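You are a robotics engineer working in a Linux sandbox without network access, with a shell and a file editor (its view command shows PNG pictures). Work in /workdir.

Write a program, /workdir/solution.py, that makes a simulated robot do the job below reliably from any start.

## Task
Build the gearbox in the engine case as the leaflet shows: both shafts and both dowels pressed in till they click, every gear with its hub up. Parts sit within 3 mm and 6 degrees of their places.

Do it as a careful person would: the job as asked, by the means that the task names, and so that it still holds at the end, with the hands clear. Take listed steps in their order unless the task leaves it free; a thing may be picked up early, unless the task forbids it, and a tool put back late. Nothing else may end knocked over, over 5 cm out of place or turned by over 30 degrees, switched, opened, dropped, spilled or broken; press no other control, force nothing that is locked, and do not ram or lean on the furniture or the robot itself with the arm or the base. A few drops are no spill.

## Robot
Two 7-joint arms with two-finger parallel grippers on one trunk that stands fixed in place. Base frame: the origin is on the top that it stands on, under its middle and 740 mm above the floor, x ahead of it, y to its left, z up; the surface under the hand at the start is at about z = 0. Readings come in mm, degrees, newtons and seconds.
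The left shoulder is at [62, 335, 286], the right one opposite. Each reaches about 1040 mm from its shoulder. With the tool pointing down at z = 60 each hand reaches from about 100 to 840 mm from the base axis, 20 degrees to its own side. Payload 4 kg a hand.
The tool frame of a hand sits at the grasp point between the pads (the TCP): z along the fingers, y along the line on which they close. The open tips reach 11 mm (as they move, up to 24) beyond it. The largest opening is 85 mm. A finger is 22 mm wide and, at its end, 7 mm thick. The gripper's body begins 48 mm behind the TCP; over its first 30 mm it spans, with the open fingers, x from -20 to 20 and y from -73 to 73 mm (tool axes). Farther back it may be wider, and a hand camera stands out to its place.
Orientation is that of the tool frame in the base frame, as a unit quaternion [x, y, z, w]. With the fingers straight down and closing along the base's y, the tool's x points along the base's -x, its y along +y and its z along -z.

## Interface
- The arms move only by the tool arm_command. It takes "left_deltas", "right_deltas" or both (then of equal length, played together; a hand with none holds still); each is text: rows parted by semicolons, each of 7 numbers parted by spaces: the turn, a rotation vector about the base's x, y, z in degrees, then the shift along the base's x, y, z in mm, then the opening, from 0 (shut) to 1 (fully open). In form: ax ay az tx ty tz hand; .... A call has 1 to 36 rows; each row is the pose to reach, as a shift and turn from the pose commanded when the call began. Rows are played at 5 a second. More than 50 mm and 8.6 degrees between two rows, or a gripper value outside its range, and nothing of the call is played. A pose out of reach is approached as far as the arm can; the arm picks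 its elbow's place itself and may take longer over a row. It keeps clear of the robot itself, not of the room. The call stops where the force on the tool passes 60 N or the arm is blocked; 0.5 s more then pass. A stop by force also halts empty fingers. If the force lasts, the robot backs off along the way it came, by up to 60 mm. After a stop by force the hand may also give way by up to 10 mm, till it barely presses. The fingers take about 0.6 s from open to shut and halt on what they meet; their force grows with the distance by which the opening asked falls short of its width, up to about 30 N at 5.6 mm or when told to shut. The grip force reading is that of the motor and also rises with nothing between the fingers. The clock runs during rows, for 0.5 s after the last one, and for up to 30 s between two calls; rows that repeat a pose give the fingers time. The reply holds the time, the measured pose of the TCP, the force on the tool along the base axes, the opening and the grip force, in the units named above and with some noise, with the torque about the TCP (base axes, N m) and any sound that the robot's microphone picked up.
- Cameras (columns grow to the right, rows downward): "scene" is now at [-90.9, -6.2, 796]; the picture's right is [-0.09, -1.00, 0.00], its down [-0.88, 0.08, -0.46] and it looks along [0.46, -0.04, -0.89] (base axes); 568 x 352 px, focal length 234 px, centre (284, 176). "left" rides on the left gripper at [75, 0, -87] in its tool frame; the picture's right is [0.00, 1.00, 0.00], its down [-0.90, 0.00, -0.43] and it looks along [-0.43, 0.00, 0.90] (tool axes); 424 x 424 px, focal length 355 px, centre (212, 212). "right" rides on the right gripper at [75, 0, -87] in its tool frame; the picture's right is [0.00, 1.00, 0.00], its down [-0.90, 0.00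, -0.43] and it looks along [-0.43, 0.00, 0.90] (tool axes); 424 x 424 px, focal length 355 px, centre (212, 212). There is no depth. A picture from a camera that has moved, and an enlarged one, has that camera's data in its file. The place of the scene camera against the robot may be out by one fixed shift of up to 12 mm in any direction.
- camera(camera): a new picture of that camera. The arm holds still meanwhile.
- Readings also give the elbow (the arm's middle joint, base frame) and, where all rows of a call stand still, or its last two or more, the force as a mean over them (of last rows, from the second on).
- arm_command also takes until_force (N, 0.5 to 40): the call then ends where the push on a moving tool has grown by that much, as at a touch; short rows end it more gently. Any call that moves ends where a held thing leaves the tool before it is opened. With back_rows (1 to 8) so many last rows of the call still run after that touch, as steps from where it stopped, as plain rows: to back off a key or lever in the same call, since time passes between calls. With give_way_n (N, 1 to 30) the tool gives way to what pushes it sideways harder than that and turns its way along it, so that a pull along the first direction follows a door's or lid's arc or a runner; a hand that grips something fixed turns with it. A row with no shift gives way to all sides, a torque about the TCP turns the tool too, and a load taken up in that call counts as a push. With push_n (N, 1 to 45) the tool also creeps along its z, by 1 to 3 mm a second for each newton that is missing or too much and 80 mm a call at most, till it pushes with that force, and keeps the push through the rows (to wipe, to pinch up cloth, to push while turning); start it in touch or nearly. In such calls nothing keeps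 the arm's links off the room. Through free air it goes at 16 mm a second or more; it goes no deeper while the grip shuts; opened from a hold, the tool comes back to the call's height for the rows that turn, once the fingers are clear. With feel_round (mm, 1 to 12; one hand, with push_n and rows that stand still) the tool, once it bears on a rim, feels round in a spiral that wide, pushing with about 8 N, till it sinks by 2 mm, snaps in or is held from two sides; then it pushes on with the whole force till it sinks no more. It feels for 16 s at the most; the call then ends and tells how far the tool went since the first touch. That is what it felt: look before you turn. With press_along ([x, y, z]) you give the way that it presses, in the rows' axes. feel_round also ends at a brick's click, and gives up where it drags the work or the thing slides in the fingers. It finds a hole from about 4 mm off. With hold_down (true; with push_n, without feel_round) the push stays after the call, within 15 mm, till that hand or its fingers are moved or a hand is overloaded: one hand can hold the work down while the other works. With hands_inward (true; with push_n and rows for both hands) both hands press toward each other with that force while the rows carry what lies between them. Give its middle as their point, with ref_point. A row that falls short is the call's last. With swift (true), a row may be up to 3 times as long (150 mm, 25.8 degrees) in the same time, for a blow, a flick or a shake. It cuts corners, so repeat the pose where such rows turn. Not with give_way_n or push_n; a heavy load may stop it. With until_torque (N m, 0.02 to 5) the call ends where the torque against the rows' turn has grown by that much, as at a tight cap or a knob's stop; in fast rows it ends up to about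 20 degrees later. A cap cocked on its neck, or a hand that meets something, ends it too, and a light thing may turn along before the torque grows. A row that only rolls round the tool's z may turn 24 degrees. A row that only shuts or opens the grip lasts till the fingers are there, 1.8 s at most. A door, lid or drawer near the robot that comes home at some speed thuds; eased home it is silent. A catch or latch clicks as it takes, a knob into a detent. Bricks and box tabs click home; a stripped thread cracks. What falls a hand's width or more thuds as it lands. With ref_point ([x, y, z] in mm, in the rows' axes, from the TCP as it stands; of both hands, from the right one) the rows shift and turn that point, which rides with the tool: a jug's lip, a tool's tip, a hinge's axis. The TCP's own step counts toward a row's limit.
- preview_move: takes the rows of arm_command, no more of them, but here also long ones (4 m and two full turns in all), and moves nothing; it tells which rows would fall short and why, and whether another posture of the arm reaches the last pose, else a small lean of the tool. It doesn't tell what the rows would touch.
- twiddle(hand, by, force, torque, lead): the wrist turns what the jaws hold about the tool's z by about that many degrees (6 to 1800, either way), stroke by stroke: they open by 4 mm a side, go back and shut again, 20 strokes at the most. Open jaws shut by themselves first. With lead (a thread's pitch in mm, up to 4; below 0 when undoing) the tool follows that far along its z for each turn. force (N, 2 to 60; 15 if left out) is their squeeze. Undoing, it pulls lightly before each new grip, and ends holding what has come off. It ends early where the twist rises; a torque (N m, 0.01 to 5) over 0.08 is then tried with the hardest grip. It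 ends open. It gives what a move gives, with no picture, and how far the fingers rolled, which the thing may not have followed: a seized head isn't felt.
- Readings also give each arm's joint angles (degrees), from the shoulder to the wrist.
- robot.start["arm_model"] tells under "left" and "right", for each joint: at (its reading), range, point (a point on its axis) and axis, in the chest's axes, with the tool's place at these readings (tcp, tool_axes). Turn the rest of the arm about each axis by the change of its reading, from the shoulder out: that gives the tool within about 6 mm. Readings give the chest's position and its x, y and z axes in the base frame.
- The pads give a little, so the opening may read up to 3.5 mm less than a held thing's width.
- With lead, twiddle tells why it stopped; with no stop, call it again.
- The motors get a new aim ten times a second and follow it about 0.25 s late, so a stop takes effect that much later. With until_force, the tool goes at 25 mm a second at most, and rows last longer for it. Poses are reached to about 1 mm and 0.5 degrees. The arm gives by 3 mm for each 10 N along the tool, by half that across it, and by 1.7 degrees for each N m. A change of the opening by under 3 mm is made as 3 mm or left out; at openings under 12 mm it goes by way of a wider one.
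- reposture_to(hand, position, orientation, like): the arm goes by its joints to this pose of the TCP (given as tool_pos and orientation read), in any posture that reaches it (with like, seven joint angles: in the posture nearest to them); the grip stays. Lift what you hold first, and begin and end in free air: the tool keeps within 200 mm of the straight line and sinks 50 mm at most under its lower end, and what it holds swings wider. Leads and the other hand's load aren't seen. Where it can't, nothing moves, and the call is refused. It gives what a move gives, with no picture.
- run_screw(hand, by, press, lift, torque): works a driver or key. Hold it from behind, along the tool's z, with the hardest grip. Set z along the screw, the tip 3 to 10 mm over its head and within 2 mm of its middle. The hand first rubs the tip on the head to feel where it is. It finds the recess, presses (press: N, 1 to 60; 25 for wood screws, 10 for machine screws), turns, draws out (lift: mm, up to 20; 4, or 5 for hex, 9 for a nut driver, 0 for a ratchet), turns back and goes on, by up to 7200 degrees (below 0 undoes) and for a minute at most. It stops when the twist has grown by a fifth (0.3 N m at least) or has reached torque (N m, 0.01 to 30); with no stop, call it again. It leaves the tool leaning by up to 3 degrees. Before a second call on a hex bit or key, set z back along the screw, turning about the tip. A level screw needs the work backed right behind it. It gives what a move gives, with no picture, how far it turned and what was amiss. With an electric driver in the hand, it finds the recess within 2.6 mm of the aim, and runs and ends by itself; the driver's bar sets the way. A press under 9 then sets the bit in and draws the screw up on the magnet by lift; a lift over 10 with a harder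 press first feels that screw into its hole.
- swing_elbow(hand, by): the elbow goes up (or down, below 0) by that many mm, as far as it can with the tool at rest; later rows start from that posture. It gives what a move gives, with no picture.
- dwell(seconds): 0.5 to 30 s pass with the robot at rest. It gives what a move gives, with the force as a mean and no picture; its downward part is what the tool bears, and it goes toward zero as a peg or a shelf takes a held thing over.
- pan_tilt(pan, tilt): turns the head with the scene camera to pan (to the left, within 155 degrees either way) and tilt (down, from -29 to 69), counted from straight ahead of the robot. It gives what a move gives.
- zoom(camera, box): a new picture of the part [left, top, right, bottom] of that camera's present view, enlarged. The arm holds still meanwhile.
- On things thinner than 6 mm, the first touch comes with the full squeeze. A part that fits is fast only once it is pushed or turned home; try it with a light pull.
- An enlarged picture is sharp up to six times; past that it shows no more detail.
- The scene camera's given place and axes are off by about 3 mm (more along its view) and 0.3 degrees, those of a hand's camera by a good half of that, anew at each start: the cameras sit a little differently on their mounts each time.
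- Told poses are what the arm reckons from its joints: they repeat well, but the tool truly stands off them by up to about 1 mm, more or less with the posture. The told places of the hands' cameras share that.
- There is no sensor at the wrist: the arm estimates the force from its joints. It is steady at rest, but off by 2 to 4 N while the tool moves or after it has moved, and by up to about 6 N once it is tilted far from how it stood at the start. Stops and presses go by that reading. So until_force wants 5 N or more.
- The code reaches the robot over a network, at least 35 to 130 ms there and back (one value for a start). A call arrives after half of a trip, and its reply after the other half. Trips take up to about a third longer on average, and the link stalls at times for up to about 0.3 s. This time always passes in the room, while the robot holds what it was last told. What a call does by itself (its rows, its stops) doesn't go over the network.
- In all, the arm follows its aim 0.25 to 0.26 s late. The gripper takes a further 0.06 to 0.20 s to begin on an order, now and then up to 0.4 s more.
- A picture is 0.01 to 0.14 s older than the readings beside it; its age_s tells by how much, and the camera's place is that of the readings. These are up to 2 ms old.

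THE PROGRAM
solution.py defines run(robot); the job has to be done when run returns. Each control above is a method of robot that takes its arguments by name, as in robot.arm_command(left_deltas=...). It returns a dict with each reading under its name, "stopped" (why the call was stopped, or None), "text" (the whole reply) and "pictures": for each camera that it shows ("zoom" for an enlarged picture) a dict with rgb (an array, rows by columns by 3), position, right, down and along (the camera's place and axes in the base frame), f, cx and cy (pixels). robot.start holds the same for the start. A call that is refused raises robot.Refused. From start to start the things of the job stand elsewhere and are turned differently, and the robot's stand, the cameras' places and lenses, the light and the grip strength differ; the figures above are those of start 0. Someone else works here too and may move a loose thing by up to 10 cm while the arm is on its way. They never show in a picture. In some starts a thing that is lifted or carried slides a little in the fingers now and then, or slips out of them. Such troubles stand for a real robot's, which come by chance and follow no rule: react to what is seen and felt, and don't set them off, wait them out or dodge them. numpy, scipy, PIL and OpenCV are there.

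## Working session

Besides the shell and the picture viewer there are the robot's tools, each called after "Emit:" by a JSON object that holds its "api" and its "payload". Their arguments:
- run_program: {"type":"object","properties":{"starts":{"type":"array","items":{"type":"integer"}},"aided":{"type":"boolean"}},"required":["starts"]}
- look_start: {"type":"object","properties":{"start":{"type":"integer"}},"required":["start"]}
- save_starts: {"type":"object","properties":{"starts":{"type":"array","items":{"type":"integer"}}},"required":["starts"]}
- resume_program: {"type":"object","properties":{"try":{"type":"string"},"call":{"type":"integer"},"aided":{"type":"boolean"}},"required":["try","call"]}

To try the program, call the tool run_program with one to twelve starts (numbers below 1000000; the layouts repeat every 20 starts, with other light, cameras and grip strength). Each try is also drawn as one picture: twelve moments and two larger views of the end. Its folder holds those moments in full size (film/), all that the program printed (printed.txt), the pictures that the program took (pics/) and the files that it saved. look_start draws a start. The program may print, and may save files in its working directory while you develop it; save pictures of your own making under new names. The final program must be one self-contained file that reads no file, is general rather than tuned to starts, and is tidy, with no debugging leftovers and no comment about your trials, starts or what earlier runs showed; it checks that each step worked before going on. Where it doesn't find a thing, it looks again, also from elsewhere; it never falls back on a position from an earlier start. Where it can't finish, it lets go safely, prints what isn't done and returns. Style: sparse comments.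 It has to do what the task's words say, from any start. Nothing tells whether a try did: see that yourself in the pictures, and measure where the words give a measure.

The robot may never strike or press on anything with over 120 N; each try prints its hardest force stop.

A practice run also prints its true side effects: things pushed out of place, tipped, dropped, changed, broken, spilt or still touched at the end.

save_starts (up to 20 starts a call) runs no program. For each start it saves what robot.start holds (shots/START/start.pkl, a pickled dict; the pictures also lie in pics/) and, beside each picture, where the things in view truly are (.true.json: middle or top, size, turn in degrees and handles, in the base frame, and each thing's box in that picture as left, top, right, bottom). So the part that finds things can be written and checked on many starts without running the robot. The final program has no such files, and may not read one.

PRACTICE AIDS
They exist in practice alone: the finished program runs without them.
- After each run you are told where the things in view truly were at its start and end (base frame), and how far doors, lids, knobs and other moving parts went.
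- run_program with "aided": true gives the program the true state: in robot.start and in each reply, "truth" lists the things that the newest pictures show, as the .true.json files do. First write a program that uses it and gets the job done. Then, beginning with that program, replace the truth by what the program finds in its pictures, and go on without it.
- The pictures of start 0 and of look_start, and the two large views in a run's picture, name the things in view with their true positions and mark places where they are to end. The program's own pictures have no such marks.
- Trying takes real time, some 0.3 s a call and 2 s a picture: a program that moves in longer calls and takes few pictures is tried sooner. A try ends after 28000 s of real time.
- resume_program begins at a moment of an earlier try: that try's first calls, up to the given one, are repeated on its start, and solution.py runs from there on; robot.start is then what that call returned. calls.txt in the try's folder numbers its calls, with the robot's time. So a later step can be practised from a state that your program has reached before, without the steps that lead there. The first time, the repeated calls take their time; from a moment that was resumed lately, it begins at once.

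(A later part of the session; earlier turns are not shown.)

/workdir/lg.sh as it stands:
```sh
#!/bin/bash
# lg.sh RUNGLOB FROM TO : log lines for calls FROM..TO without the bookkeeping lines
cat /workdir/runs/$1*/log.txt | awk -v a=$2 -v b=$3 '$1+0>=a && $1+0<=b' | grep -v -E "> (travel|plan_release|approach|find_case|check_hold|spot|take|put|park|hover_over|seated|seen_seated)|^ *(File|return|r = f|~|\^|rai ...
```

Emit:
{"api": "run_program", "payload": {"starts": [100,101,102,103,104,105,106,107,108,109], "aided": true}}

```text
start 100: the program ran to its end; ended at 645 s after 386 calls; force stops 0; side effects: none; picture: runs/032_start100/film.png
truly, at the start (base frame, mm): largest silver gear middle [201.0, 300.0, 15.0], turned 144.0 degrees; small black gear middle [457.0, -138.0, 20.0], turned -168.0 degrees; large silver gear middle [341.0, 234.0, 20.0], turned -17.0 degrees; middle black gear middle [275.0, -330.0, 20.0], turned -90.0 degrees; small silver gear middle [441.0, 57.0, 20.0], turned 95.0 degrees; large black gear middle [200.0, -289.0, 14.0], turned -86.0 degrees; smallest silver gear middle [233.0, 156.0, 20.0], turned 115.0 degrees; bronze bush middle [297.0, -424.0, 6.0], turned 160.0 degrees; black main shaft middle [440.0, -230.0, 71.0], turned -90.0 degrees; silver countershaft middle [440.0, -290.0, 71.0], turned -90.0 degrees; hollow dowel middle [499.0, 59.0, 5.0], turned 135.0 degrees; hollow dowel middle [420.0, -115.0, 17.0], turned -4.0 degrees; gearbox leaflet middle [625.0, -40.0, 133.0], turned -90.0 degrees; left engine case middle [321.0, -40.0, 27.0], turned -90.0 degrees; gearbox parts board middle [350.0, -40.0, 15.0], turned -90.0 degrees
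truly, at the end (base frame, mm): largest silver gear middle [325.0, -103.0, 44.0], turned 129.0 degrees; small black gear middle [325.0, -62.0, 60.0], turned -135.0 degrees; large silver gear middle [325.0, -103.0, 60.0], turned -15.0 degrees; small silver gear middle [325.0, -103.0, 76.0], turned 50.0 degrees; large black gear middle [325.0, -62.0, 92.0], turned -63.0 degrees; smallest silver gear middle [325.0, -104.0, 92.0], turned 70.0 degrees; bronze bush middle [325.0, -104.0, 105.0], turned 160.0 degrees; black main shaft middle [325.0, -62.0, 75.0], turned -60.0 degrees; silver countershaft middle [325.0, -103.0, 75.0], turned -45.0 degrees; hollow dowel middle [368.0, -137.0, 41.0], turned 66.0 degrees; hollow dowel middle [291.0, 46.0, 41.0], turned 28.0 degrees; orange shop t-shirt middle [407.0, 533.0, 44.0], its own corners (two of the hem, then the upper outer ends) [[399.0, 627.0, 3.0], [426.0, 523.0, 2.0], [279.0, 614.0, 12.0], [467.0, 602.0, 1.0]], the middle of its top edge [376.0, 423.0, 5.0], 12% lying open
fitted 12, 386 calls, sim 645 s, real 505 s ['192:large black gear slipped out']

start 101: the program ran to its end; ended at 569 s after 337 calls; force stops 0; side effects: none; picture: runs/032_start101/film.png
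truly, at the start (base frame, mm): largest silver gear middle [223.0, 175.0, 20.0], turned -74.0 degrees; small black gear middle [384.0, -223.0, 20.0], turned -66.0 degrees; large silver gear middle [427.0, 305.0, 20.0], turned 36.0 degrees; middle black gear middle [185.0, -326.0, 8.0], turned -21.0 degrees; small silver gear middle [475.0, 84.0, 20.0], turned -78.0 degrees; large black gear middle [180.0, -84.0, 8.0], turned 13.0 degrees; smallest silver gear middle [269.0, 288.0, 20.0], turned -101.0 degrees; bronze bush middle [245.0, -422.0, 6.0], turned -161.0 degrees; black main shaft middle [440.0, -230.0, 71.0], turned -90.0 degrees; silver countershaft middle [440.0, -290.0, 71.0], turned -90.0 degrees; hollow dowel middle [461.0, -137.0, 17.0], turned 101.0 degrees; hollow dowel middle [424.0, -31.0, 18.0], turned -73.0 degrees; left engine case middle [321.0, -40.0, 27.0], turned -90.0 degrees; gearbox parts board middle [350.0, -40.0, 15.0], turned -90.0 degrees; gearbox leaflet middle [618.0, -31.0, 133.0], turned -90.0 degrees
truly, at the end (base frame, mm): largest silver gear middle [325.0, -103.0, 44.0], turned -72.0 degrees; large silver gear middle [325.0, -103.0, 60.0], turned -69.0 degrees; small silver gear middle [325.0, -103.0, 76.0], turned -108.0 degrees; large black gear middle [325.0, -62.0, 92.0], turned -63.0 degrees; smallest silver gear middle [325.0, -103.0, 92.0], turned -71.0 degrees; black main shaft middle [325.0, -62.0, 75.0], turned -45.0 degrees; hollow dowel middle [368.0, -136.0, 41.0], turned 142.0 degrees; hollow dowel middle [291.0, 47.0, 41.0], turned -169.0 degrees; orange shop t-shirt middle [408.0, 533.0, 44.0], its own corners (two of the hem, then the upper outer ends) [[400.0, 627.0, 3.0], [426.0, 523.0, 2.0],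 [279.0, 614.0, 12.0], [467.0, 602.0, 1.0]], the middle of its top edge [376.0, 423.0, 5.0], 12% lying open
fitted 12, 336 calls, sim 569 s, real 462 s []

start 102: the program ran to its end; ended at 687 s after 389 calls; force stops 0; side effects: none; picture: runs/032_start102/film.png
truly, at the start (base frame, mm): largest silver gear middle [237.0, 308.0, 20.0], turned 127.0 degrees; small black gear middle [475.0, 150.0, 20.0], turned 147.0 degrees; large silver gear middle [296.0, 426.0, 15.0], turned -55.0 degrees; middle black gear middle [196.0, -278.0, 8.0], turned -45.0 degrees; small silver gear middle [457.0, 35.0, 20.0], turned 3.0 degrees; large black gear middle [180.0, -62.0, 8.0], turned -147.0 degrees; smallest silver gear middle [197.0, 181.0, 8.0], turned 133.0 degrees; bronze bush middle [476.0, -248.0, 18.0], turned -88.0 degrees; black main shaft middle [440.0, -130.0, 71.0], turned -90.0 degrees; silver countershaft middle [440.0, -190.0, 71.0], turned -90.0 degrees; hollow dowel middle [411.0, 203.0, 17.0], turned 169.0 degrees; left engine case middle [321.0, 60.0, 27.0], turned -90.0 degrees; gearbox parts board middle [350.0, 60.0, 15.0], turned -90.0 degrees; gearbox leaflet middle [616.0, 7.0, 133.0], turned -91.0 degrees
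truly, at the end (base frame, mm): largest silver gear middle [325.0, -3.0, 44.0], turned 53.0 degrees; small black gear middle [475.0, 150.0, 20.0], turned 147.0 degrees; large silver gear middle [313.0, -157.0, 20.0], turned 62.0 degrees; middle black gear middle [196.0, -278.0, 8.0], turned -45.0 degrees; small silver gear middle [457.0, 35.0, 20.0], turned 3.0 degrees; large black gear middle [180.0, -62.0, 8.0], turned -147.0 degrees; smallest silver gear middle [197.0, 181.0, 8.0], turned 133.0 degrees; bronze bush middle [476.0, -248.0, 18.0], turned -88.0 degrees; black main shaft middle [325.0, 38.0, 75.0], turned -60.0 degrees; silver countershaft middle [325.0, -3.0, 75.0], turned -76.0 degrees; hollow dowel middle [411.0, 203.0, 17.0], turned 169.0 degrees; gearbox leaflet middle [616.0, 7.0, 133.0], turned -91.0 degrees; orange shop t-shirt middle [407.0, 633.0, 44.0], its own corners (two of the hem, then the upper outer ends) [[399.0, 727.0, 3.0], [426.0, 623.0, 2.0], [279.0, 714.0, 12.0], [467.0, 702.0, 1.0]], the middle of its top edge [375.0, 523.0, 5.0], 12% lying open
SystemError: too many troubles
fitted 3, 389 calls, sim 687 s, real 635 s ['91:large silver gear is not between fingers', '178:large silver gear is not between fingers', '203:case is not where it was', '274:large silver gear is not between fingers', '308:large silver gear is not where it was', '389:large silver gear cannot be found']

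start 103: the program ran to its end; ended at 627 s after 359 calls; force stops 0; side effects: none; picture: runs/032_start103/film.png
truly, at the start (base frame, mm): largest silver gear middle [127.0, 121.0, 8.0], turned 13.0 degrees; small black gear middle [248.0, -228.0, 20.0], turned -175.0 degrees; large silver gear middle [405.0, 318.0, 17.0], turned 160.0 degrees; middle black gear middle [205.0, -357.0, 20.0], turned -38.0 degrees; small silver gear middle [313.0, 138.0, 20.0], turned -112.0 degrees; large black gear middle [150.0, -121.0, 14.0], turned -84.0 degrees; smallest silver gear middle [149.0, 266.0, 8.0], turned 57.0 degrees; bronze bush middle [271.0, -373.0, 18.0], turned 36.0 degrees; black main shaft middle [390.0, -230.0, 71.0], turned -90.0 degrees; silver countershaft middle [390.0, -290.0, 71.0], turned -90.0 degrees; hollow dowel middle [364.0, 109.0, 17.0], turned -90.0 degrees; hollow dowel middle [429.0, -157.0, 17.0], turned -159.0 degrees; left engine case middle [271.0, -40.0, 27.0], turned -90.0 degrees; gearbox parts board middle [300.0, -40.0, 15.0], turned -90.0 degrees; gearbox leaflet middle [565.0, -91.0, 133.0], turned -90.0 degrees
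truly, at the end (base frame, mm): largest silver gear middle [275.0, -103.0, 44.0], turned -53.0 degrees; large silver gear middle [275.0, -103.0, 60.0], turned 127.0 degrees; small silver gear middle [275.0, -103.0, 76.0], turned -113.0 degrees; large black gear middle [275.0, -62.0, 92.0], turned -11.0 degrees; smallest silver gear middle [275.0, -103.0, 92.0], turned 131.0 degrees; bronze bush middle [275.0, -103.0, 105.0], turned 21.0 degrees; black main shaft middle [275.0, -62.0, 75.0], turned -31.0 degrees; silver countershaft middle [275.0, -103.0, 75.0], turned -59.0 degrees; hollow dowel middle [400.0, 105.0, 17.0], turned -86.0 degrees; hollow dowel middle [241.0, 46.0, 41.0], turned 57.0 degrees; gearbox parts board middle [300.0, -40.0, 15.0], turned -90.0 degrees; left engine case middle [271.0, -40.0, 27.0], turned -90.0 degrees; gearbox leaflet middle [565.0, -91.0, 133.0], turned -90.0 degrees; orange shop t-shirt middle [358.0, 533.0, 44.0], its own corners (two of the hem, then the upper outer ends) [[350.0, 627.0, 3.0], [376.0, 523.0, 2.0], [229.0, 614.0, 12.0], [417.0, 602.0, 1.0]], the middle of its top edge [326.0, 423.0, 5.0], 12% lying open
SystemError: too many troubles
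fitted 11, 359 calls, sim 627 s, real 468 s ['311:second dowel is not between fingers', '336:second dowel is not between fingers', '359:second dowel is not between fingers']

start 104: the program ran to its end; ended at 724 s after 396 calls; force stops 0; side effects: none; picture: runs/032_start104/film.png
truly, at the start (base frame, mm): largest silver gear middle [235.0, 286.0, 20.0], turned -122.0 degrees; small black gear middle [449.0, 34.0, 20.0], turned 32.0 degrees; large silver gear middle [430.0, 296.0, 20.0], turned -16.0 degrees; middle black gear middle [183.0, -326.0, 8.0], turned 73.0 degrees; small silver gear middle [469.0, 101.0, 20.0], turned 113.0 degrees; large black gear middle [199.0, -107.0, 14.0], turned -139.0 degrees; smallest silver gear middle [191.0, 185.0, 8.0], turned -30.0 degrees; bronze bush middle [204.0, -418.0, 6.0], turned 160.0 degrees; black main shaft middle [440.0, -230.0, 71.0], turned -90.0 degrees; silver countershaft middle [440.0, -290.0, 71.0], turned -90.0 degrees; hollow dowel middle [310.0, 118.0, 17.0], turned 146.0 degrees; hollow dowel middle [501.0, 177.0, 5.0], turned 177.0 degrees; left engine case middle [321.0, -40.0, 27.0], turned -90.0 degrees; gearbox parts board middle [350.0, -40.0, 15.0], turned -90.0 degrees; gearbox leaflet middle [621.0, 4.0, 133.0], turned -87.0 degrees
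truly, at the end (base frame, mm): largest silver gear middle [326.0, -103.0, 44.0], turned -92.0 degrees; small black gear middle [325.0, -62.0, 60.0], turned 2.0 degrees; large silver gear middle [326.0, -103.0, 60.0], turned -62.0 degrees; small silver gear middle [326.0, -103.0, 76.0], turned 67.0 degrees; large black gear middle [326.0, -62.0, 92.0], turned -51.0 degrees; smallest silver gear middle [325.0, -103.0, 92.0], turned -104.0 degrees; black main shaft middle [325.0, -62.0, 75.0], turned -60.0 degrees; hollow dowel middle [368.0, -136.0, 41.0], turned 30.0 degrees; hollow dowel middle [291.0, 46.0, 41.0], turned 159.0 degrees; orange shop t-shirt middle [407.0, 533.0, 44.0], its own corners (two of the hem, then the upper outer ends) [[399.0, 627.0, 3.0], [426.0, 523.0, 2.0], [279.0, 614.0, 12.0], [467.0, 602.0, 1.0]], the middle of its top edge [376.0, 423.0, 5.0], 12% lying open
fitted 12, 396 calls, sim 724 s, real 515 s ['274:no way to take first dowel']

start 105: the program ran to its end; ended at 619 s after 357 calls; force stops 0; side effects: none; picture: runs/032_start105/film.png
truly, at the start (base frame, mm): largest silver gear middle [144.0, 133.0, 14.0], turned -160.0 degrees; small black gear middle [306.0, -141.0, 20.0], turned -180.0 degrees; large silver gear middle [394.0, 325.0, 20.0], turned 13.0 degrees; middle black gear middle [162.0, -321.0, 16.0], turned 68.0 degrees; small silver gear middle [390.0, -100.0, 20.0], turned -51.0 degrees; large black gear middle [150.0, -91.0, 14.0], turned 67.0 degrees; smallest silver gear middle [159.0, 214.0, 15.0], turned 48.0 degrees; bronze bush middle [243.0, -380.0, 6.0], turned -27.0 degrees; black main shaft middle [390.0, -180.0, 71.0], turned -90.0 degrees; silver countershaft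 middle [390.0, -240.0, 71.0], turned -90.0 degrees; hollow dowel middle [373.0, 134.0, 18.0], turned 75.0 degrees; gearbox leaflet middle [558.0, 21.0, 133.0], turned -94.0 degrees; gearbox parts board middle [300.0, 10.0, 15.0], turned -90.0 degrees; left engine case middle [271.0, 10.0, 27.0], turned -90.0 degrees
truly, at the end (base frame, mm): largest silver gear middle [275.0, -53.0, 44.0], turned 124.0 degrees; large silver gear middle [275.0, -53.0, 60.0], turned -31.0 degrees; small silver gear middle [275.0, -53.0, 76.0], turned -65.0 degrees; large black gear middle [275.0, -12.0, 92.0], turned -54.0 degrees; smallest silver gear middle [276.0, -53.0, 92.0], turned -29.0 degrees; black main shaft middle [275.0, -12.0, 75.0], turned -30.0 degrees; hollow dowel middle [318.0, -86.0, 41.0], turned -17.0 degrees; orange shop t-shirt middle [357.0, 583.0, 44.0], its own corners (two of the hem, then the upper outer ends) [[349.0, 677.0, 3.0], [376.0, 573.0, 2.0], [229.0, 664.0, 12.0], [417.0, 652.0, 1.0]], the middle of its top edge [326.0, 473.0, 5.0], 12% lying open
fitted 12, 357 calls, sim 619 s, real 446 s ['148:middle black gear has been moved']

start 106: the program ran to its end; ended at 477 s after 251 calls; force stops 0; side effects: gb gear is still touched; picture: runs/032_start106/film.png
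truly, at the start (base frame, mm): largest silver gear middle [175.0, 319.0, 20.0], turned 154.0 degrees; small black gear middle [440.0, 88.0, 15.0], turned 49.0 degrees; large silver gear middle [200.0, 437.0, 8.0], turned -54.0 degrees; middle black gear middle [194.0, -245.0, 20.0], turned 138.0 degrees; small silver gear middle [423.0, 176.0, 20.0], turned 103.0 degrees; large black gear middle [121.0, -70.0, 8.0], turned 12.0 degrees; smallest silver gear middle [134.0, 196.0, 8.0], turned 145.0 degrees; bronze bush middle [351.0, -172.0, 18.0], turned 95.0 degrees; black main shaft middle [390.0, -130.0, 71.0], turned -90.0 degrees; silver countershaft middle [390.0, -190.0, 71.0], turned -90.0 degrees; hollow dowel middle [392.0, 229.0, 17.0], turned -38.0 degrees; hollow dowel middle [422.0, -162.0, 17.0], turned 177.0 degrees; gearbox leaflet middle [575.0, 47.0, 133.0], turned -88.0 degrees; gearbox parts board middle [300.0, 60.0, 15.0], turned -90.0 degrees; left engine case middle [271.0, 60.0, 27.0], turned -90.0 degrees; orange shop t-shirt middle [358.0, 633.0, 44.0], its own corners (two of the hem, then the upper outer ends) [[350.0, 727.0, 3.0], [376.0, 623.0, 2.0], [229.0, 714.0, 12.0], [417.0, 702.0, 1.0]], the middle of its top edge [326.0, 523.0, 5.0], 12% lying open
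truly, at the end (base frame, mm): largest silver gear middle [283.0, 310.0, 20.0], turned 153.0 degrees; small black gear middle [440.0, 88.0, 15.0], turned 48.0 degrees; large silver gear middle [200.0, 437.0, 8.0], turned -54.0 degrees; middle black gear middle [194.0, -245.0, 20.0], turned 138.0 degrees; small silver gear middle [423.0, 176.0, 20.0], turned 103.0 degrees; large black gear middle [121.0, -70.0, 8.0], turned 12.0 degrees; smallest silver gear middle [134.0, 196.0, 8.0], turned 145.0 degrees; black main shaft middle [275.0, 38.0, 75.0], turned -103.0 degrees; silver countershaft middle [276.0, -3.0, 75.0], turned 139.0 degrees; hollow dowel middle [392.0, 229.0, 17.0], turned -38.0 degrees; left engine case middle [271.0, 60.0, 27.0], turned -90.0 degrees; gearbox parts board middle [300.0, 60.0, 15.0], turned -90.0 degrees; orange shop t-shirt middle [358.0, 633.0, 44.0], its own corners (two of the hem, then the upper outer ends) [[350.0, 727.0, 3.0], [376.0, 623.0, 2.0], [229.0, 714.0, 12.0], [417.0, 702.0, 1.0]], the middle of its top edge [326.0, 523.0, 5.0], 12% lying open; gearbox leaflet middle [575.0, 47.0, 133.0], turned -88.0 degrees
SystemError: too many troubles
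fitted 2, 251 calls, sim 477 s, real 561 s ['98:no way to take silver countershaft', '183:largest silver gear slipped out', '205:largest silver gear is not between fingers', '228:largest silver gear is not between fingers', '251:largest silver gear is not between fingers']

start 107: the program ran to its end; ended at 727 s after 406 calls; force stops 0; side effects: none; picture: runs/032_start107/film.png
truly, at the start (base frame, mm): largest silver gear middle [133.0, 68.0, 8.0], turned 101.0 degrees; small black gear middle [414.0, -190.0, 20.0], turned -126.0 degrees; large silver gear middle [341.0, 222.0, 20.0], turned 113.0 degrees; middle black gear middle [175.0, -357.0, 20.0], turned 16.0 degrees; small silver gear middle [378.0, 114.0, 20.0], turned -121.0 degrees; large black gear middle [153.0, -131.0, 15.0], turned 56.0 degrees; smallest silver gear middle [202.0, 193.0, 20.0], turned 81.0 degrees; bronze bush middle [378.0, -438.0, 18.0], turned 7.0 degrees; black main shaft middle [390.0, -280.0, 71.0], turned -90.0 degrees; silver countershaft middle [390.0, -340.0, 71.0], turned -90.0 degrees; hollow dowel middle [427.0, -55.0, 17.0], turned 134.0 degrees; gearbox leaflet middle [561.0, -59.0, 133.0], turned -88.0 degrees; left engine case middle [271.0, -90.0, 27.0], turned -90.0 degrees; gearbox parts board middle [300.0, -90.0, 15.0], turned -90.0 degrees
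truly, at the end (base frame, mm): largest silver gear middle [275.0, -154.0, 44.0], turned 40.0 degrees; small black gear middle [275.0, -112.0, 60.0], turned -114.0 degrees; large silver gear middle [275.0, -153.0, 60.0], turned 25.0 degrees; small silver gear middle [275.0, -154.0, 76.0], turned -137.0 degrees; large black gear middle [275.0, -112.0, 92.0], turned 145.0 degrees; smallest silver gear middle [275.0, -153.0, 92.0], turned 81.0 degrees; black main shaft middle [275.0, -112.0, 75.0], turned -31.0 degrees; hollow dowel middle [318.0, -187.0, 41.0], turned 13.0 degrees; orange shop t-shirt middle [358.0, 483.0, 44.0], its own corners (two of the hem, then the upper outer ends) [[350.0, 577.0, 3.0], [376.0, 473.0, 2.0], [229.0, 564.0, 12.0], [417.0, 552.0, 1.0]], the middle of its top edge [326.0, 373.0, 5.0], 12% lying open
fitted 12, 406 calls, sim 727 s, real 547 s ['236:first dowel slipped out']

start 108: the program ran to its end; ended at 538 s after 321 calls; force stops 0; side effects: none; picture: runs/032_start108/film.png
truly, at the start (base frame, mm): largest silver gear middle [126.0, 190.0, 8.0], turned 3.0 degrees; small black gear middle [418.0, 128.0, 20.0], turned 112.0 degrees; large silver gear middle [422.0, 381.0, 20.0], turned 166.0 degrees; middle black gear middle [207.0, -198.0, 20.0], turned 61.0 degrees; small silver gear middle [356.0, 265.0, 20.0], turned -143.0 degrees; large black gear middle [310.0, -174.0, 20.0], turned -51.0 degrees; smallest silver gear middle [219.0, 396.0, 20.0], turned 159.0 degrees; black main shaft middle [390.0, -130.0, 71.0], turned -90.0 degrees; silver countershaft middle [390.0, -190.0, 71.0], turned -90.0 degrees; gearbox leaflet middle [566.0, 108.0, 133.0], turned -93.0 degrees;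 gearbox parts board middle [300.0, 60.0, 15.0], turned -90.0 degrees; left engine case middle [271.0, 60.0, 27.0], turned -90.0 degrees; orange shop t-shirt middle [358.0, 633.0, 44.0], its own corners (two of the hem, then the upper outer ends) [[350.0, 727.0, 3.0], [376.0, 623.0, 2.0], [229.0, 714.0, 12.0], [417.0, 702.0, 1.0]], the middle of its top edge [326.0, 523.0, 5.0], 12% lying open
truly, at the end (base frame, mm): largest silver gear middle [275.0, -3.0, 44.0], turned -39.0 degrees; small black gear middle [275.0, 38.0, 60.0], turned 116.0 degrees; large silver gear middle [275.0, -3.0, 60.0], turned 46.0 degrees; small silver gear middle [275.0, -3.0, 76.0], turned 156.0 degrees; large black gear middle [276.0, 38.0, 92.0], turned -38.0 degrees; smallest silver gear middle [276.0, -3.0, 92.0], turned 99.0 degrees; black main shaft middle [275.0, 38.0, 75.0], turned -59.0 degrees; hollow dowel middle [318.0, -36.0, 41.0], turned -88.0 degrees; orange shop t-shirt middle [358.0, 633.0, 44.0], its own corners (two of the hem, then the upper outer ends) [[350.0, 727.0, 3.0], [376.0, 623.0, 2.0], [229.0, 714.0, 12.0], [417.0, 702.0, 1.0]], the middle of its top edge [326.0, 523.0, 5.0], 12% lying open
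fitted 12, 321 calls, sim 538 s, real 412 s []

start 109: the program ran to its end; ended at 802 s after 449 calls; force stops 0; side effects: none; picture: runs/032_start109/film.png
truly, at the start (base frame, mm): largest silver gear middle [199.0, 174.0, 15.0], turned -164.0 degrees; small black gear middle [328.0, -264.0, 20.0], turned 144.0 degrees; large silver gear middle [369.0, 290.0, 20.0], turned 35.0 degrees; middle black gear middle [199.0, -371.0, 8.0], turned -20.0 degrees; small silver gear middle [449.0, 67.0, 20.0], turned 7.0 degrees; large black gear middle [184.0, -36.0, 8.0], turned 155.0 degrees; smallest silver gear middle [209.0, 294.0, 15.0], turned 32.0 degrees; bronze bush middle [452.0, -379.0, 18.0], turned 115.0 degrees; black main shaft middle [440.0, -230.0, 71.0], turned -90.0 degrees; silver countershaft middle [440.0, -290.0, 71.0], turned -90.0 degrees; hollow dowel middle [410.0, 125.0, 17.0], turned -168.0 degrees; hollow dowel middle [479.0, -125.0, 17.0], turned -140.0 degrees; left engine case middle [321.0, -40.0, 27.0], turned -90.0 degrees; gearbox parts board middle [350.0, -40.0, 15.0], turned -90.0 degrees; gearbox leaflet middle [613.0, -43.0, 133.0], turned -89.0 degrees
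truly, at the end (base frame, mm): largest silver gear middle [325.0, -103.0, 44.0], turned 105.0 degrees; large silver gear middle [325.0, -103.0, 60.0], turned -57.0 degrees; small silver gear middle [325.0, -103.0, 76.0], turned -23.0 degrees; large black gear middle [325.0, -62.0, 92.0], turned 80.0 degrees; smallest silver gear middle [325.0, -103.0, 92.0], turned -30.0 degrees; black main shaft middle [325.0, -62.0, 75.0], turned -30.0 degrees; hollow dowel middle [291.0, 47.0, 41.0], turned -69.0 degrees; hollow dowel middle [367.0, -136.0, 41.0], turned -33.0 degrees; orange shop t-shirt middle [408.0, 533.0, 44.0], its own corners (two of the hem, then the upper outer ends) [[400.0, 627.0, 3.0], [426.0, 523.0, 2.0], [279.0, 614.0, 12.0], [467.0, 602.0, 1.0]], the middle of its top edge [376.0, 423.0, 5.0], 12% lying open
fitted 12, 449 calls, sim 802 s, real 602 s ['147:middle black gear has been moved', '162:middle black gear is not where it was']
```

```bash
cd /workdir; f() { ./lg.sh "$@" | grep -v -E "(gear|bush|dowel|shaft) \(| \. rep "; }; f 032_start102 80 92 150; echo; f 032_start103 300 311 150; echo; f 032_start106 160 205 150
```

```text
 82 147.1 . arm r [ 150.3 -475.2 279.9] az-20 t0.0 F [ 2. -0.8 -1.4] w 73.2 
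 85 154.4 . arm l [296.8 436. 87.3] az119 t17.7 F [-0.4 -0.8 2.7] w 85.2 
 85 154.4 > examine large silver gear
 86 154.4 ~ find 0.90 [292.6 431. 20.2] moved [-4.1 5.1 4.7] tilt 17.2
 86 154.4 = True TRUE [296.0, 426.0, 15.0] t18 err [-3.4 5. 5.2] t17
 87 157.5 . arm l [292.1 441.5 91.6] az120 t17.2 F [ 1. -2.2 0.8] w 66.5 
 87 157.5 = grasp 7.2 left [292.5 435.1 33.2] w 52 open 66
 88 158.8 . arm l [291.8 440.8 52.7] az120 t17.3 F [-0.7 -2.3 0.5] w 66.5 
 89 158.8 ~ polish 0.90 [292.3 431.1 20.2] moved [-0.3 0.1 -0. ] tilt 17.2
 90 160.7 . arm l {'uf': 8} [292.5 434.8 33.8] az120 t17.3 F [ 1.3 -1.4 1. ] w 66.5 
 91 162.5 . arm l [292.1 435.6 38.5] az120 t17.0 F [-1.6 -1.5 17.5] w 37.7 
 91 162.5 TROUBLE the large silver gear is not between the fingers
 91 162.5 > recover large silver gear
 92 164.1 . arm l [291.9 435.7 38.4] az120 t16.9 F [-0.5 -1.6 1.2] w 48.0 
 92 164.1 > survey 

303 534.5 . arm r [379. 110.2 226.9] az180 t0.0 F [ 1.4 0.4 -1.3] w 43.5 
303 534.5 > examine second dowel
304 534.5 ~ find 0.81 [364.2 109.8 17.2] moved [ 0.4 -0.2 -0. ] tilt 89.4
304 534.5 ~ refine 0.82 [364.2 109.8 17. ] moved [-0. 0. 0.] tilt 90.0
304 534.5 = True TRUE [364.0, 109.0, 17.0] t90 err [0.2 0.8 0. ] t90
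307 543.2 . arm r [334.5 109.7 81.5] az180 t44.9 F [ 2.4 -2.5 -1.3] w 23.7 
307 543.2 = grasp 10.8 right [348.5 109.7 39.4] w 10 open 24
308 544.4 . arm r [334.7 109.6 53.3] az180 t45.0 F [ 1.3 -0.5 -1. ] w 23.7 
309 544.4 ~ polish 0.87 [359.5 108.8 17. ] moved [-4.7 -1. -0. ] tilt 90.0
310 546.1 . arm r {'uf': 8} [344.5 109. 39.3] az180 t45.0 F [-1.2 -1.7 -0.3] w 23.7 
311 547.5 . arm r [344. 108.9 39.3] az180 t45.0 F [ 0. -2.4 -2.7] w 0.0 
311 547.5 TROUBLE the second dowel is not between the fingers
311 547.5 > recover second dowel

160 320.5 . arm r {'uf': 8} [275.2 -8.6 105.8] az-75 t1.2 F [-1.9 -1.6 -1. ] w 16.8 
161 322.6 . arm r {'uf': 8} [274.6 -8.1 100.8] az-75 t1.2 F [-0.9 -1.3 -1.5] w 16.8 ['row 7 : FORCE']
162 332.1 . arm r {'push_n': 10, 'feel_round': 3.0, 'press_along': [0, 0, -1]} [278.6 -7.1 87.9] az-75 t2.3 F [-0.7 -3.1 -0.1] w 16.8 ['the right tool
163 333.9 . arm r {'uf': 30} [277.5 -6.5 86.4] az-74 t1.9 F [-5.7 -5.6 16. ] w 16.8 ['heard: snap']
164 334.7 . arm r [277.5 -6.5 86.4] az-74 t1.9 F [-3.2 -2.7 0.2] w 16.8 
165 336.2 . arm r [277.5 -6.4 86.4] az-75 t1.9 F [-0.3 -3.6 -0.6] w 28.8 
166 338.2 . arm r [278.3 -7.1 201.6] az-75 t2.2 F [ 0.9 -1.8 -0.4] w 28.8 
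166 338.2 > press_home silver countershaft
166 338.2 > advance largest silver gear
168 343.2 . arm r [174.6 319.6 79.6] az-45 t10.1 F [-0.1 -2.4 -0.1] w 85.1 
168 343.2 > examine largest silver gear
169 343.2 ~ find 0.86 [176.8 314.2 24.6] moved [ 4.4 -7.8 4.2] tilt 0.2
169 343.2 ~ refine 0.64 [174.8 316.1 20. ] moved [ 0. -0.2 0. ] tilt 0.0
169 343.2 = True TRUE [175.0, 319.0, 20.0] t0 err [-0.2 -2.9 0. ] t0
170 346.1 . arm r [177.3 313.5 79.6] az-45 t10.1 F [-1.3 -1.6 0.8] w 75.3 
170 346.1 = grasp 7.6 right [175. 315.9 33.3] w 61 open 75
171 347.2 . arm r [177.2 313.8 52.8] az-45 t10.1 F [ 0.3 -2.5 -0.4] w 75.3 
172 347.2 ~ polish 0.53 [174.3 316.8 20.1] moved [-0.5 0.7 0.1] tilt 0.1
173 349.1 . arm r {'uf': 8} [174.8 316.7 33.6] az-45 t10.1 F [-0.7 -3.5 0. ] w 75.3 
174 350.5 . arm r [174. 316.7 33.8] az-45 t10.1 F [-2.4 -3.8 0.7] w 59.9 
175 352.4 . arm r [174.1 316.6 73.6] az-45 t10.1 F [-1.2 -3.6 -2.9] w 59.9 
175 352.4 = fit 2.7 [274.5 -6.3 88.4] open 72
176 353.9 . arm r [174.9 316.4 150.2] az-45 t10.1 F [-1.9 -3.3 -3.1] w 59.9 
178 358.1 . arm r [274.5 -6.3 168.2] az-45 t10.1 F [-0.1 -2.1 -2.2] w 59.9 
179 358.1 ~ refine 0.79 [277.2 34.4 30.9] moved [ 2.7 -1. 2.2] tilt 0.1
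180 358.1 ~ polish 0.27 [ 3.5 -0.2 12.2] moved [ 1. -0.2 -1.3] tilt 171.6
180 358.1 ~ polish 0.23 [ 0.8 0.3 12.1] moved [ 0. 0. -0.2] tilt 173.8
180 358.1 = False TRUE [273.0, -6.0, 154.0] t0 err [ 1.6 -0.4 0.5] t0
180 358.1 = stand 0.0 [278. 303.7 33.7] open 72
181 360.4 . arm r [274.5 -6.1 169.7] az-45 t10.1 F [-0.7 -3.1 -2. ] w 59.9 
183 365.0 . arm r [278.6 304.2 77.1] az-45 t10.3 F [-0.4 -3. 0.1] w 0.0 ['heard: thud', 'row 3 : the held thing left the tool']
183 365.0 TROUBLE the largest silver gear slipped out
183 365.0 > recover largest silver gear
184 366.2 . arm r [278.4 303.8 77.6] az-45 t10.3 F [-2.3 -2.5 -0.1] w 10.1 
184 366.2 > survey 
188 377.4 . arm r [ 150.2 -475.2 280. ] az-20 t0.1 F [-0.3 -3.1 -0.5] w 10.1 
195 378.5 case [274.4 42.3 14. ] scene [-1.2 8.4 -7.2] lens [array([ 76.3, 0.2, -88.7]), array([ 74.8, 2.3, -88.8])]
195 378.5 > advance largest silver gear
199 394.2 . arm r [276. 310.4 78.1] az15 t0.3 F [-0.7 -3.9 0.2] w 85.1 
199 394.2 > examine largest silver gear
200 394.2 ~ find 0.81 [282.7 305.6 25.2] moved [ 7. -4.4 4.8] tilt 0.4
200 394.2 ~ refine 0.80 [282.7 305.6 25.2] moved [ 0. -0. 0.] tilt 0.0
200 394.2 = True TRUE [278.0, 307.0, 20.0] t0 err [ 4.7 -1.4 5.2] t0
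201 397.4 . arm r [282.2 305.8 82.5] az15 t0.3 F [-1.6 -2.5 -0.5] w 75.3 
201 397.4 = grasp 6.3 right [282.7 305.6 36.9] w 61 open 75
202 398.5 . arm r [282.7 305.4 56.2] az15 t0.2 F [-0.3 -1.4 2. ] w 75.3 
203 398.5 ~ polish 0.84 [282.9 305.4 25.2] moved [ 0.2 -0.2 -0. ] tilt 0.0
204 400.4 . arm r {'uf': 8} [282.8 305.8 36.7] az15 t0.3 F [-0.6 -2. 0.5] w 75.3 
205 402.0 . arm r [283.3 308.9 45.3] az15 t0.8 F [-0.6 -0.6 9.1] w 24.4 
205 402.0 TROUBLE the largest silver gear is not between the fingers
205 402.0 > recover largest silver gear
```

```bash
cd /workdir && ls && wc -l dev/p*.py && cat mk.sh
```

```text
__pycache__
an.sh
dev
layouts.txt
lg.sh
mk.sh
pics
runs
shots
slips.sh
solution.py
start0
   81 dev/p1_geom.py
  278 dev/p2_shapes.py
  269 dev/p3_vision.py
  203 dev/p4_arm.py
  244 dev/p5_bench.py
  289 dev/p6_plan.py
  500 dev/p7_job.py
 1864 total
#!/bin/bash
# mk.sh [clean | drops 'SETTINGS']: builds solution.py from the parts (with the tracer unless "clean")
cd /workdir; cat dev/p[1-9]_*.py > solution.py; [ "$1" = clean ] || cat dev/trace.py >> solution.py
[ "$1" = drops ] && { cat dev/drops.py; echo "$2"; } >> solution.py
python3 -m py_compile solution.py
```

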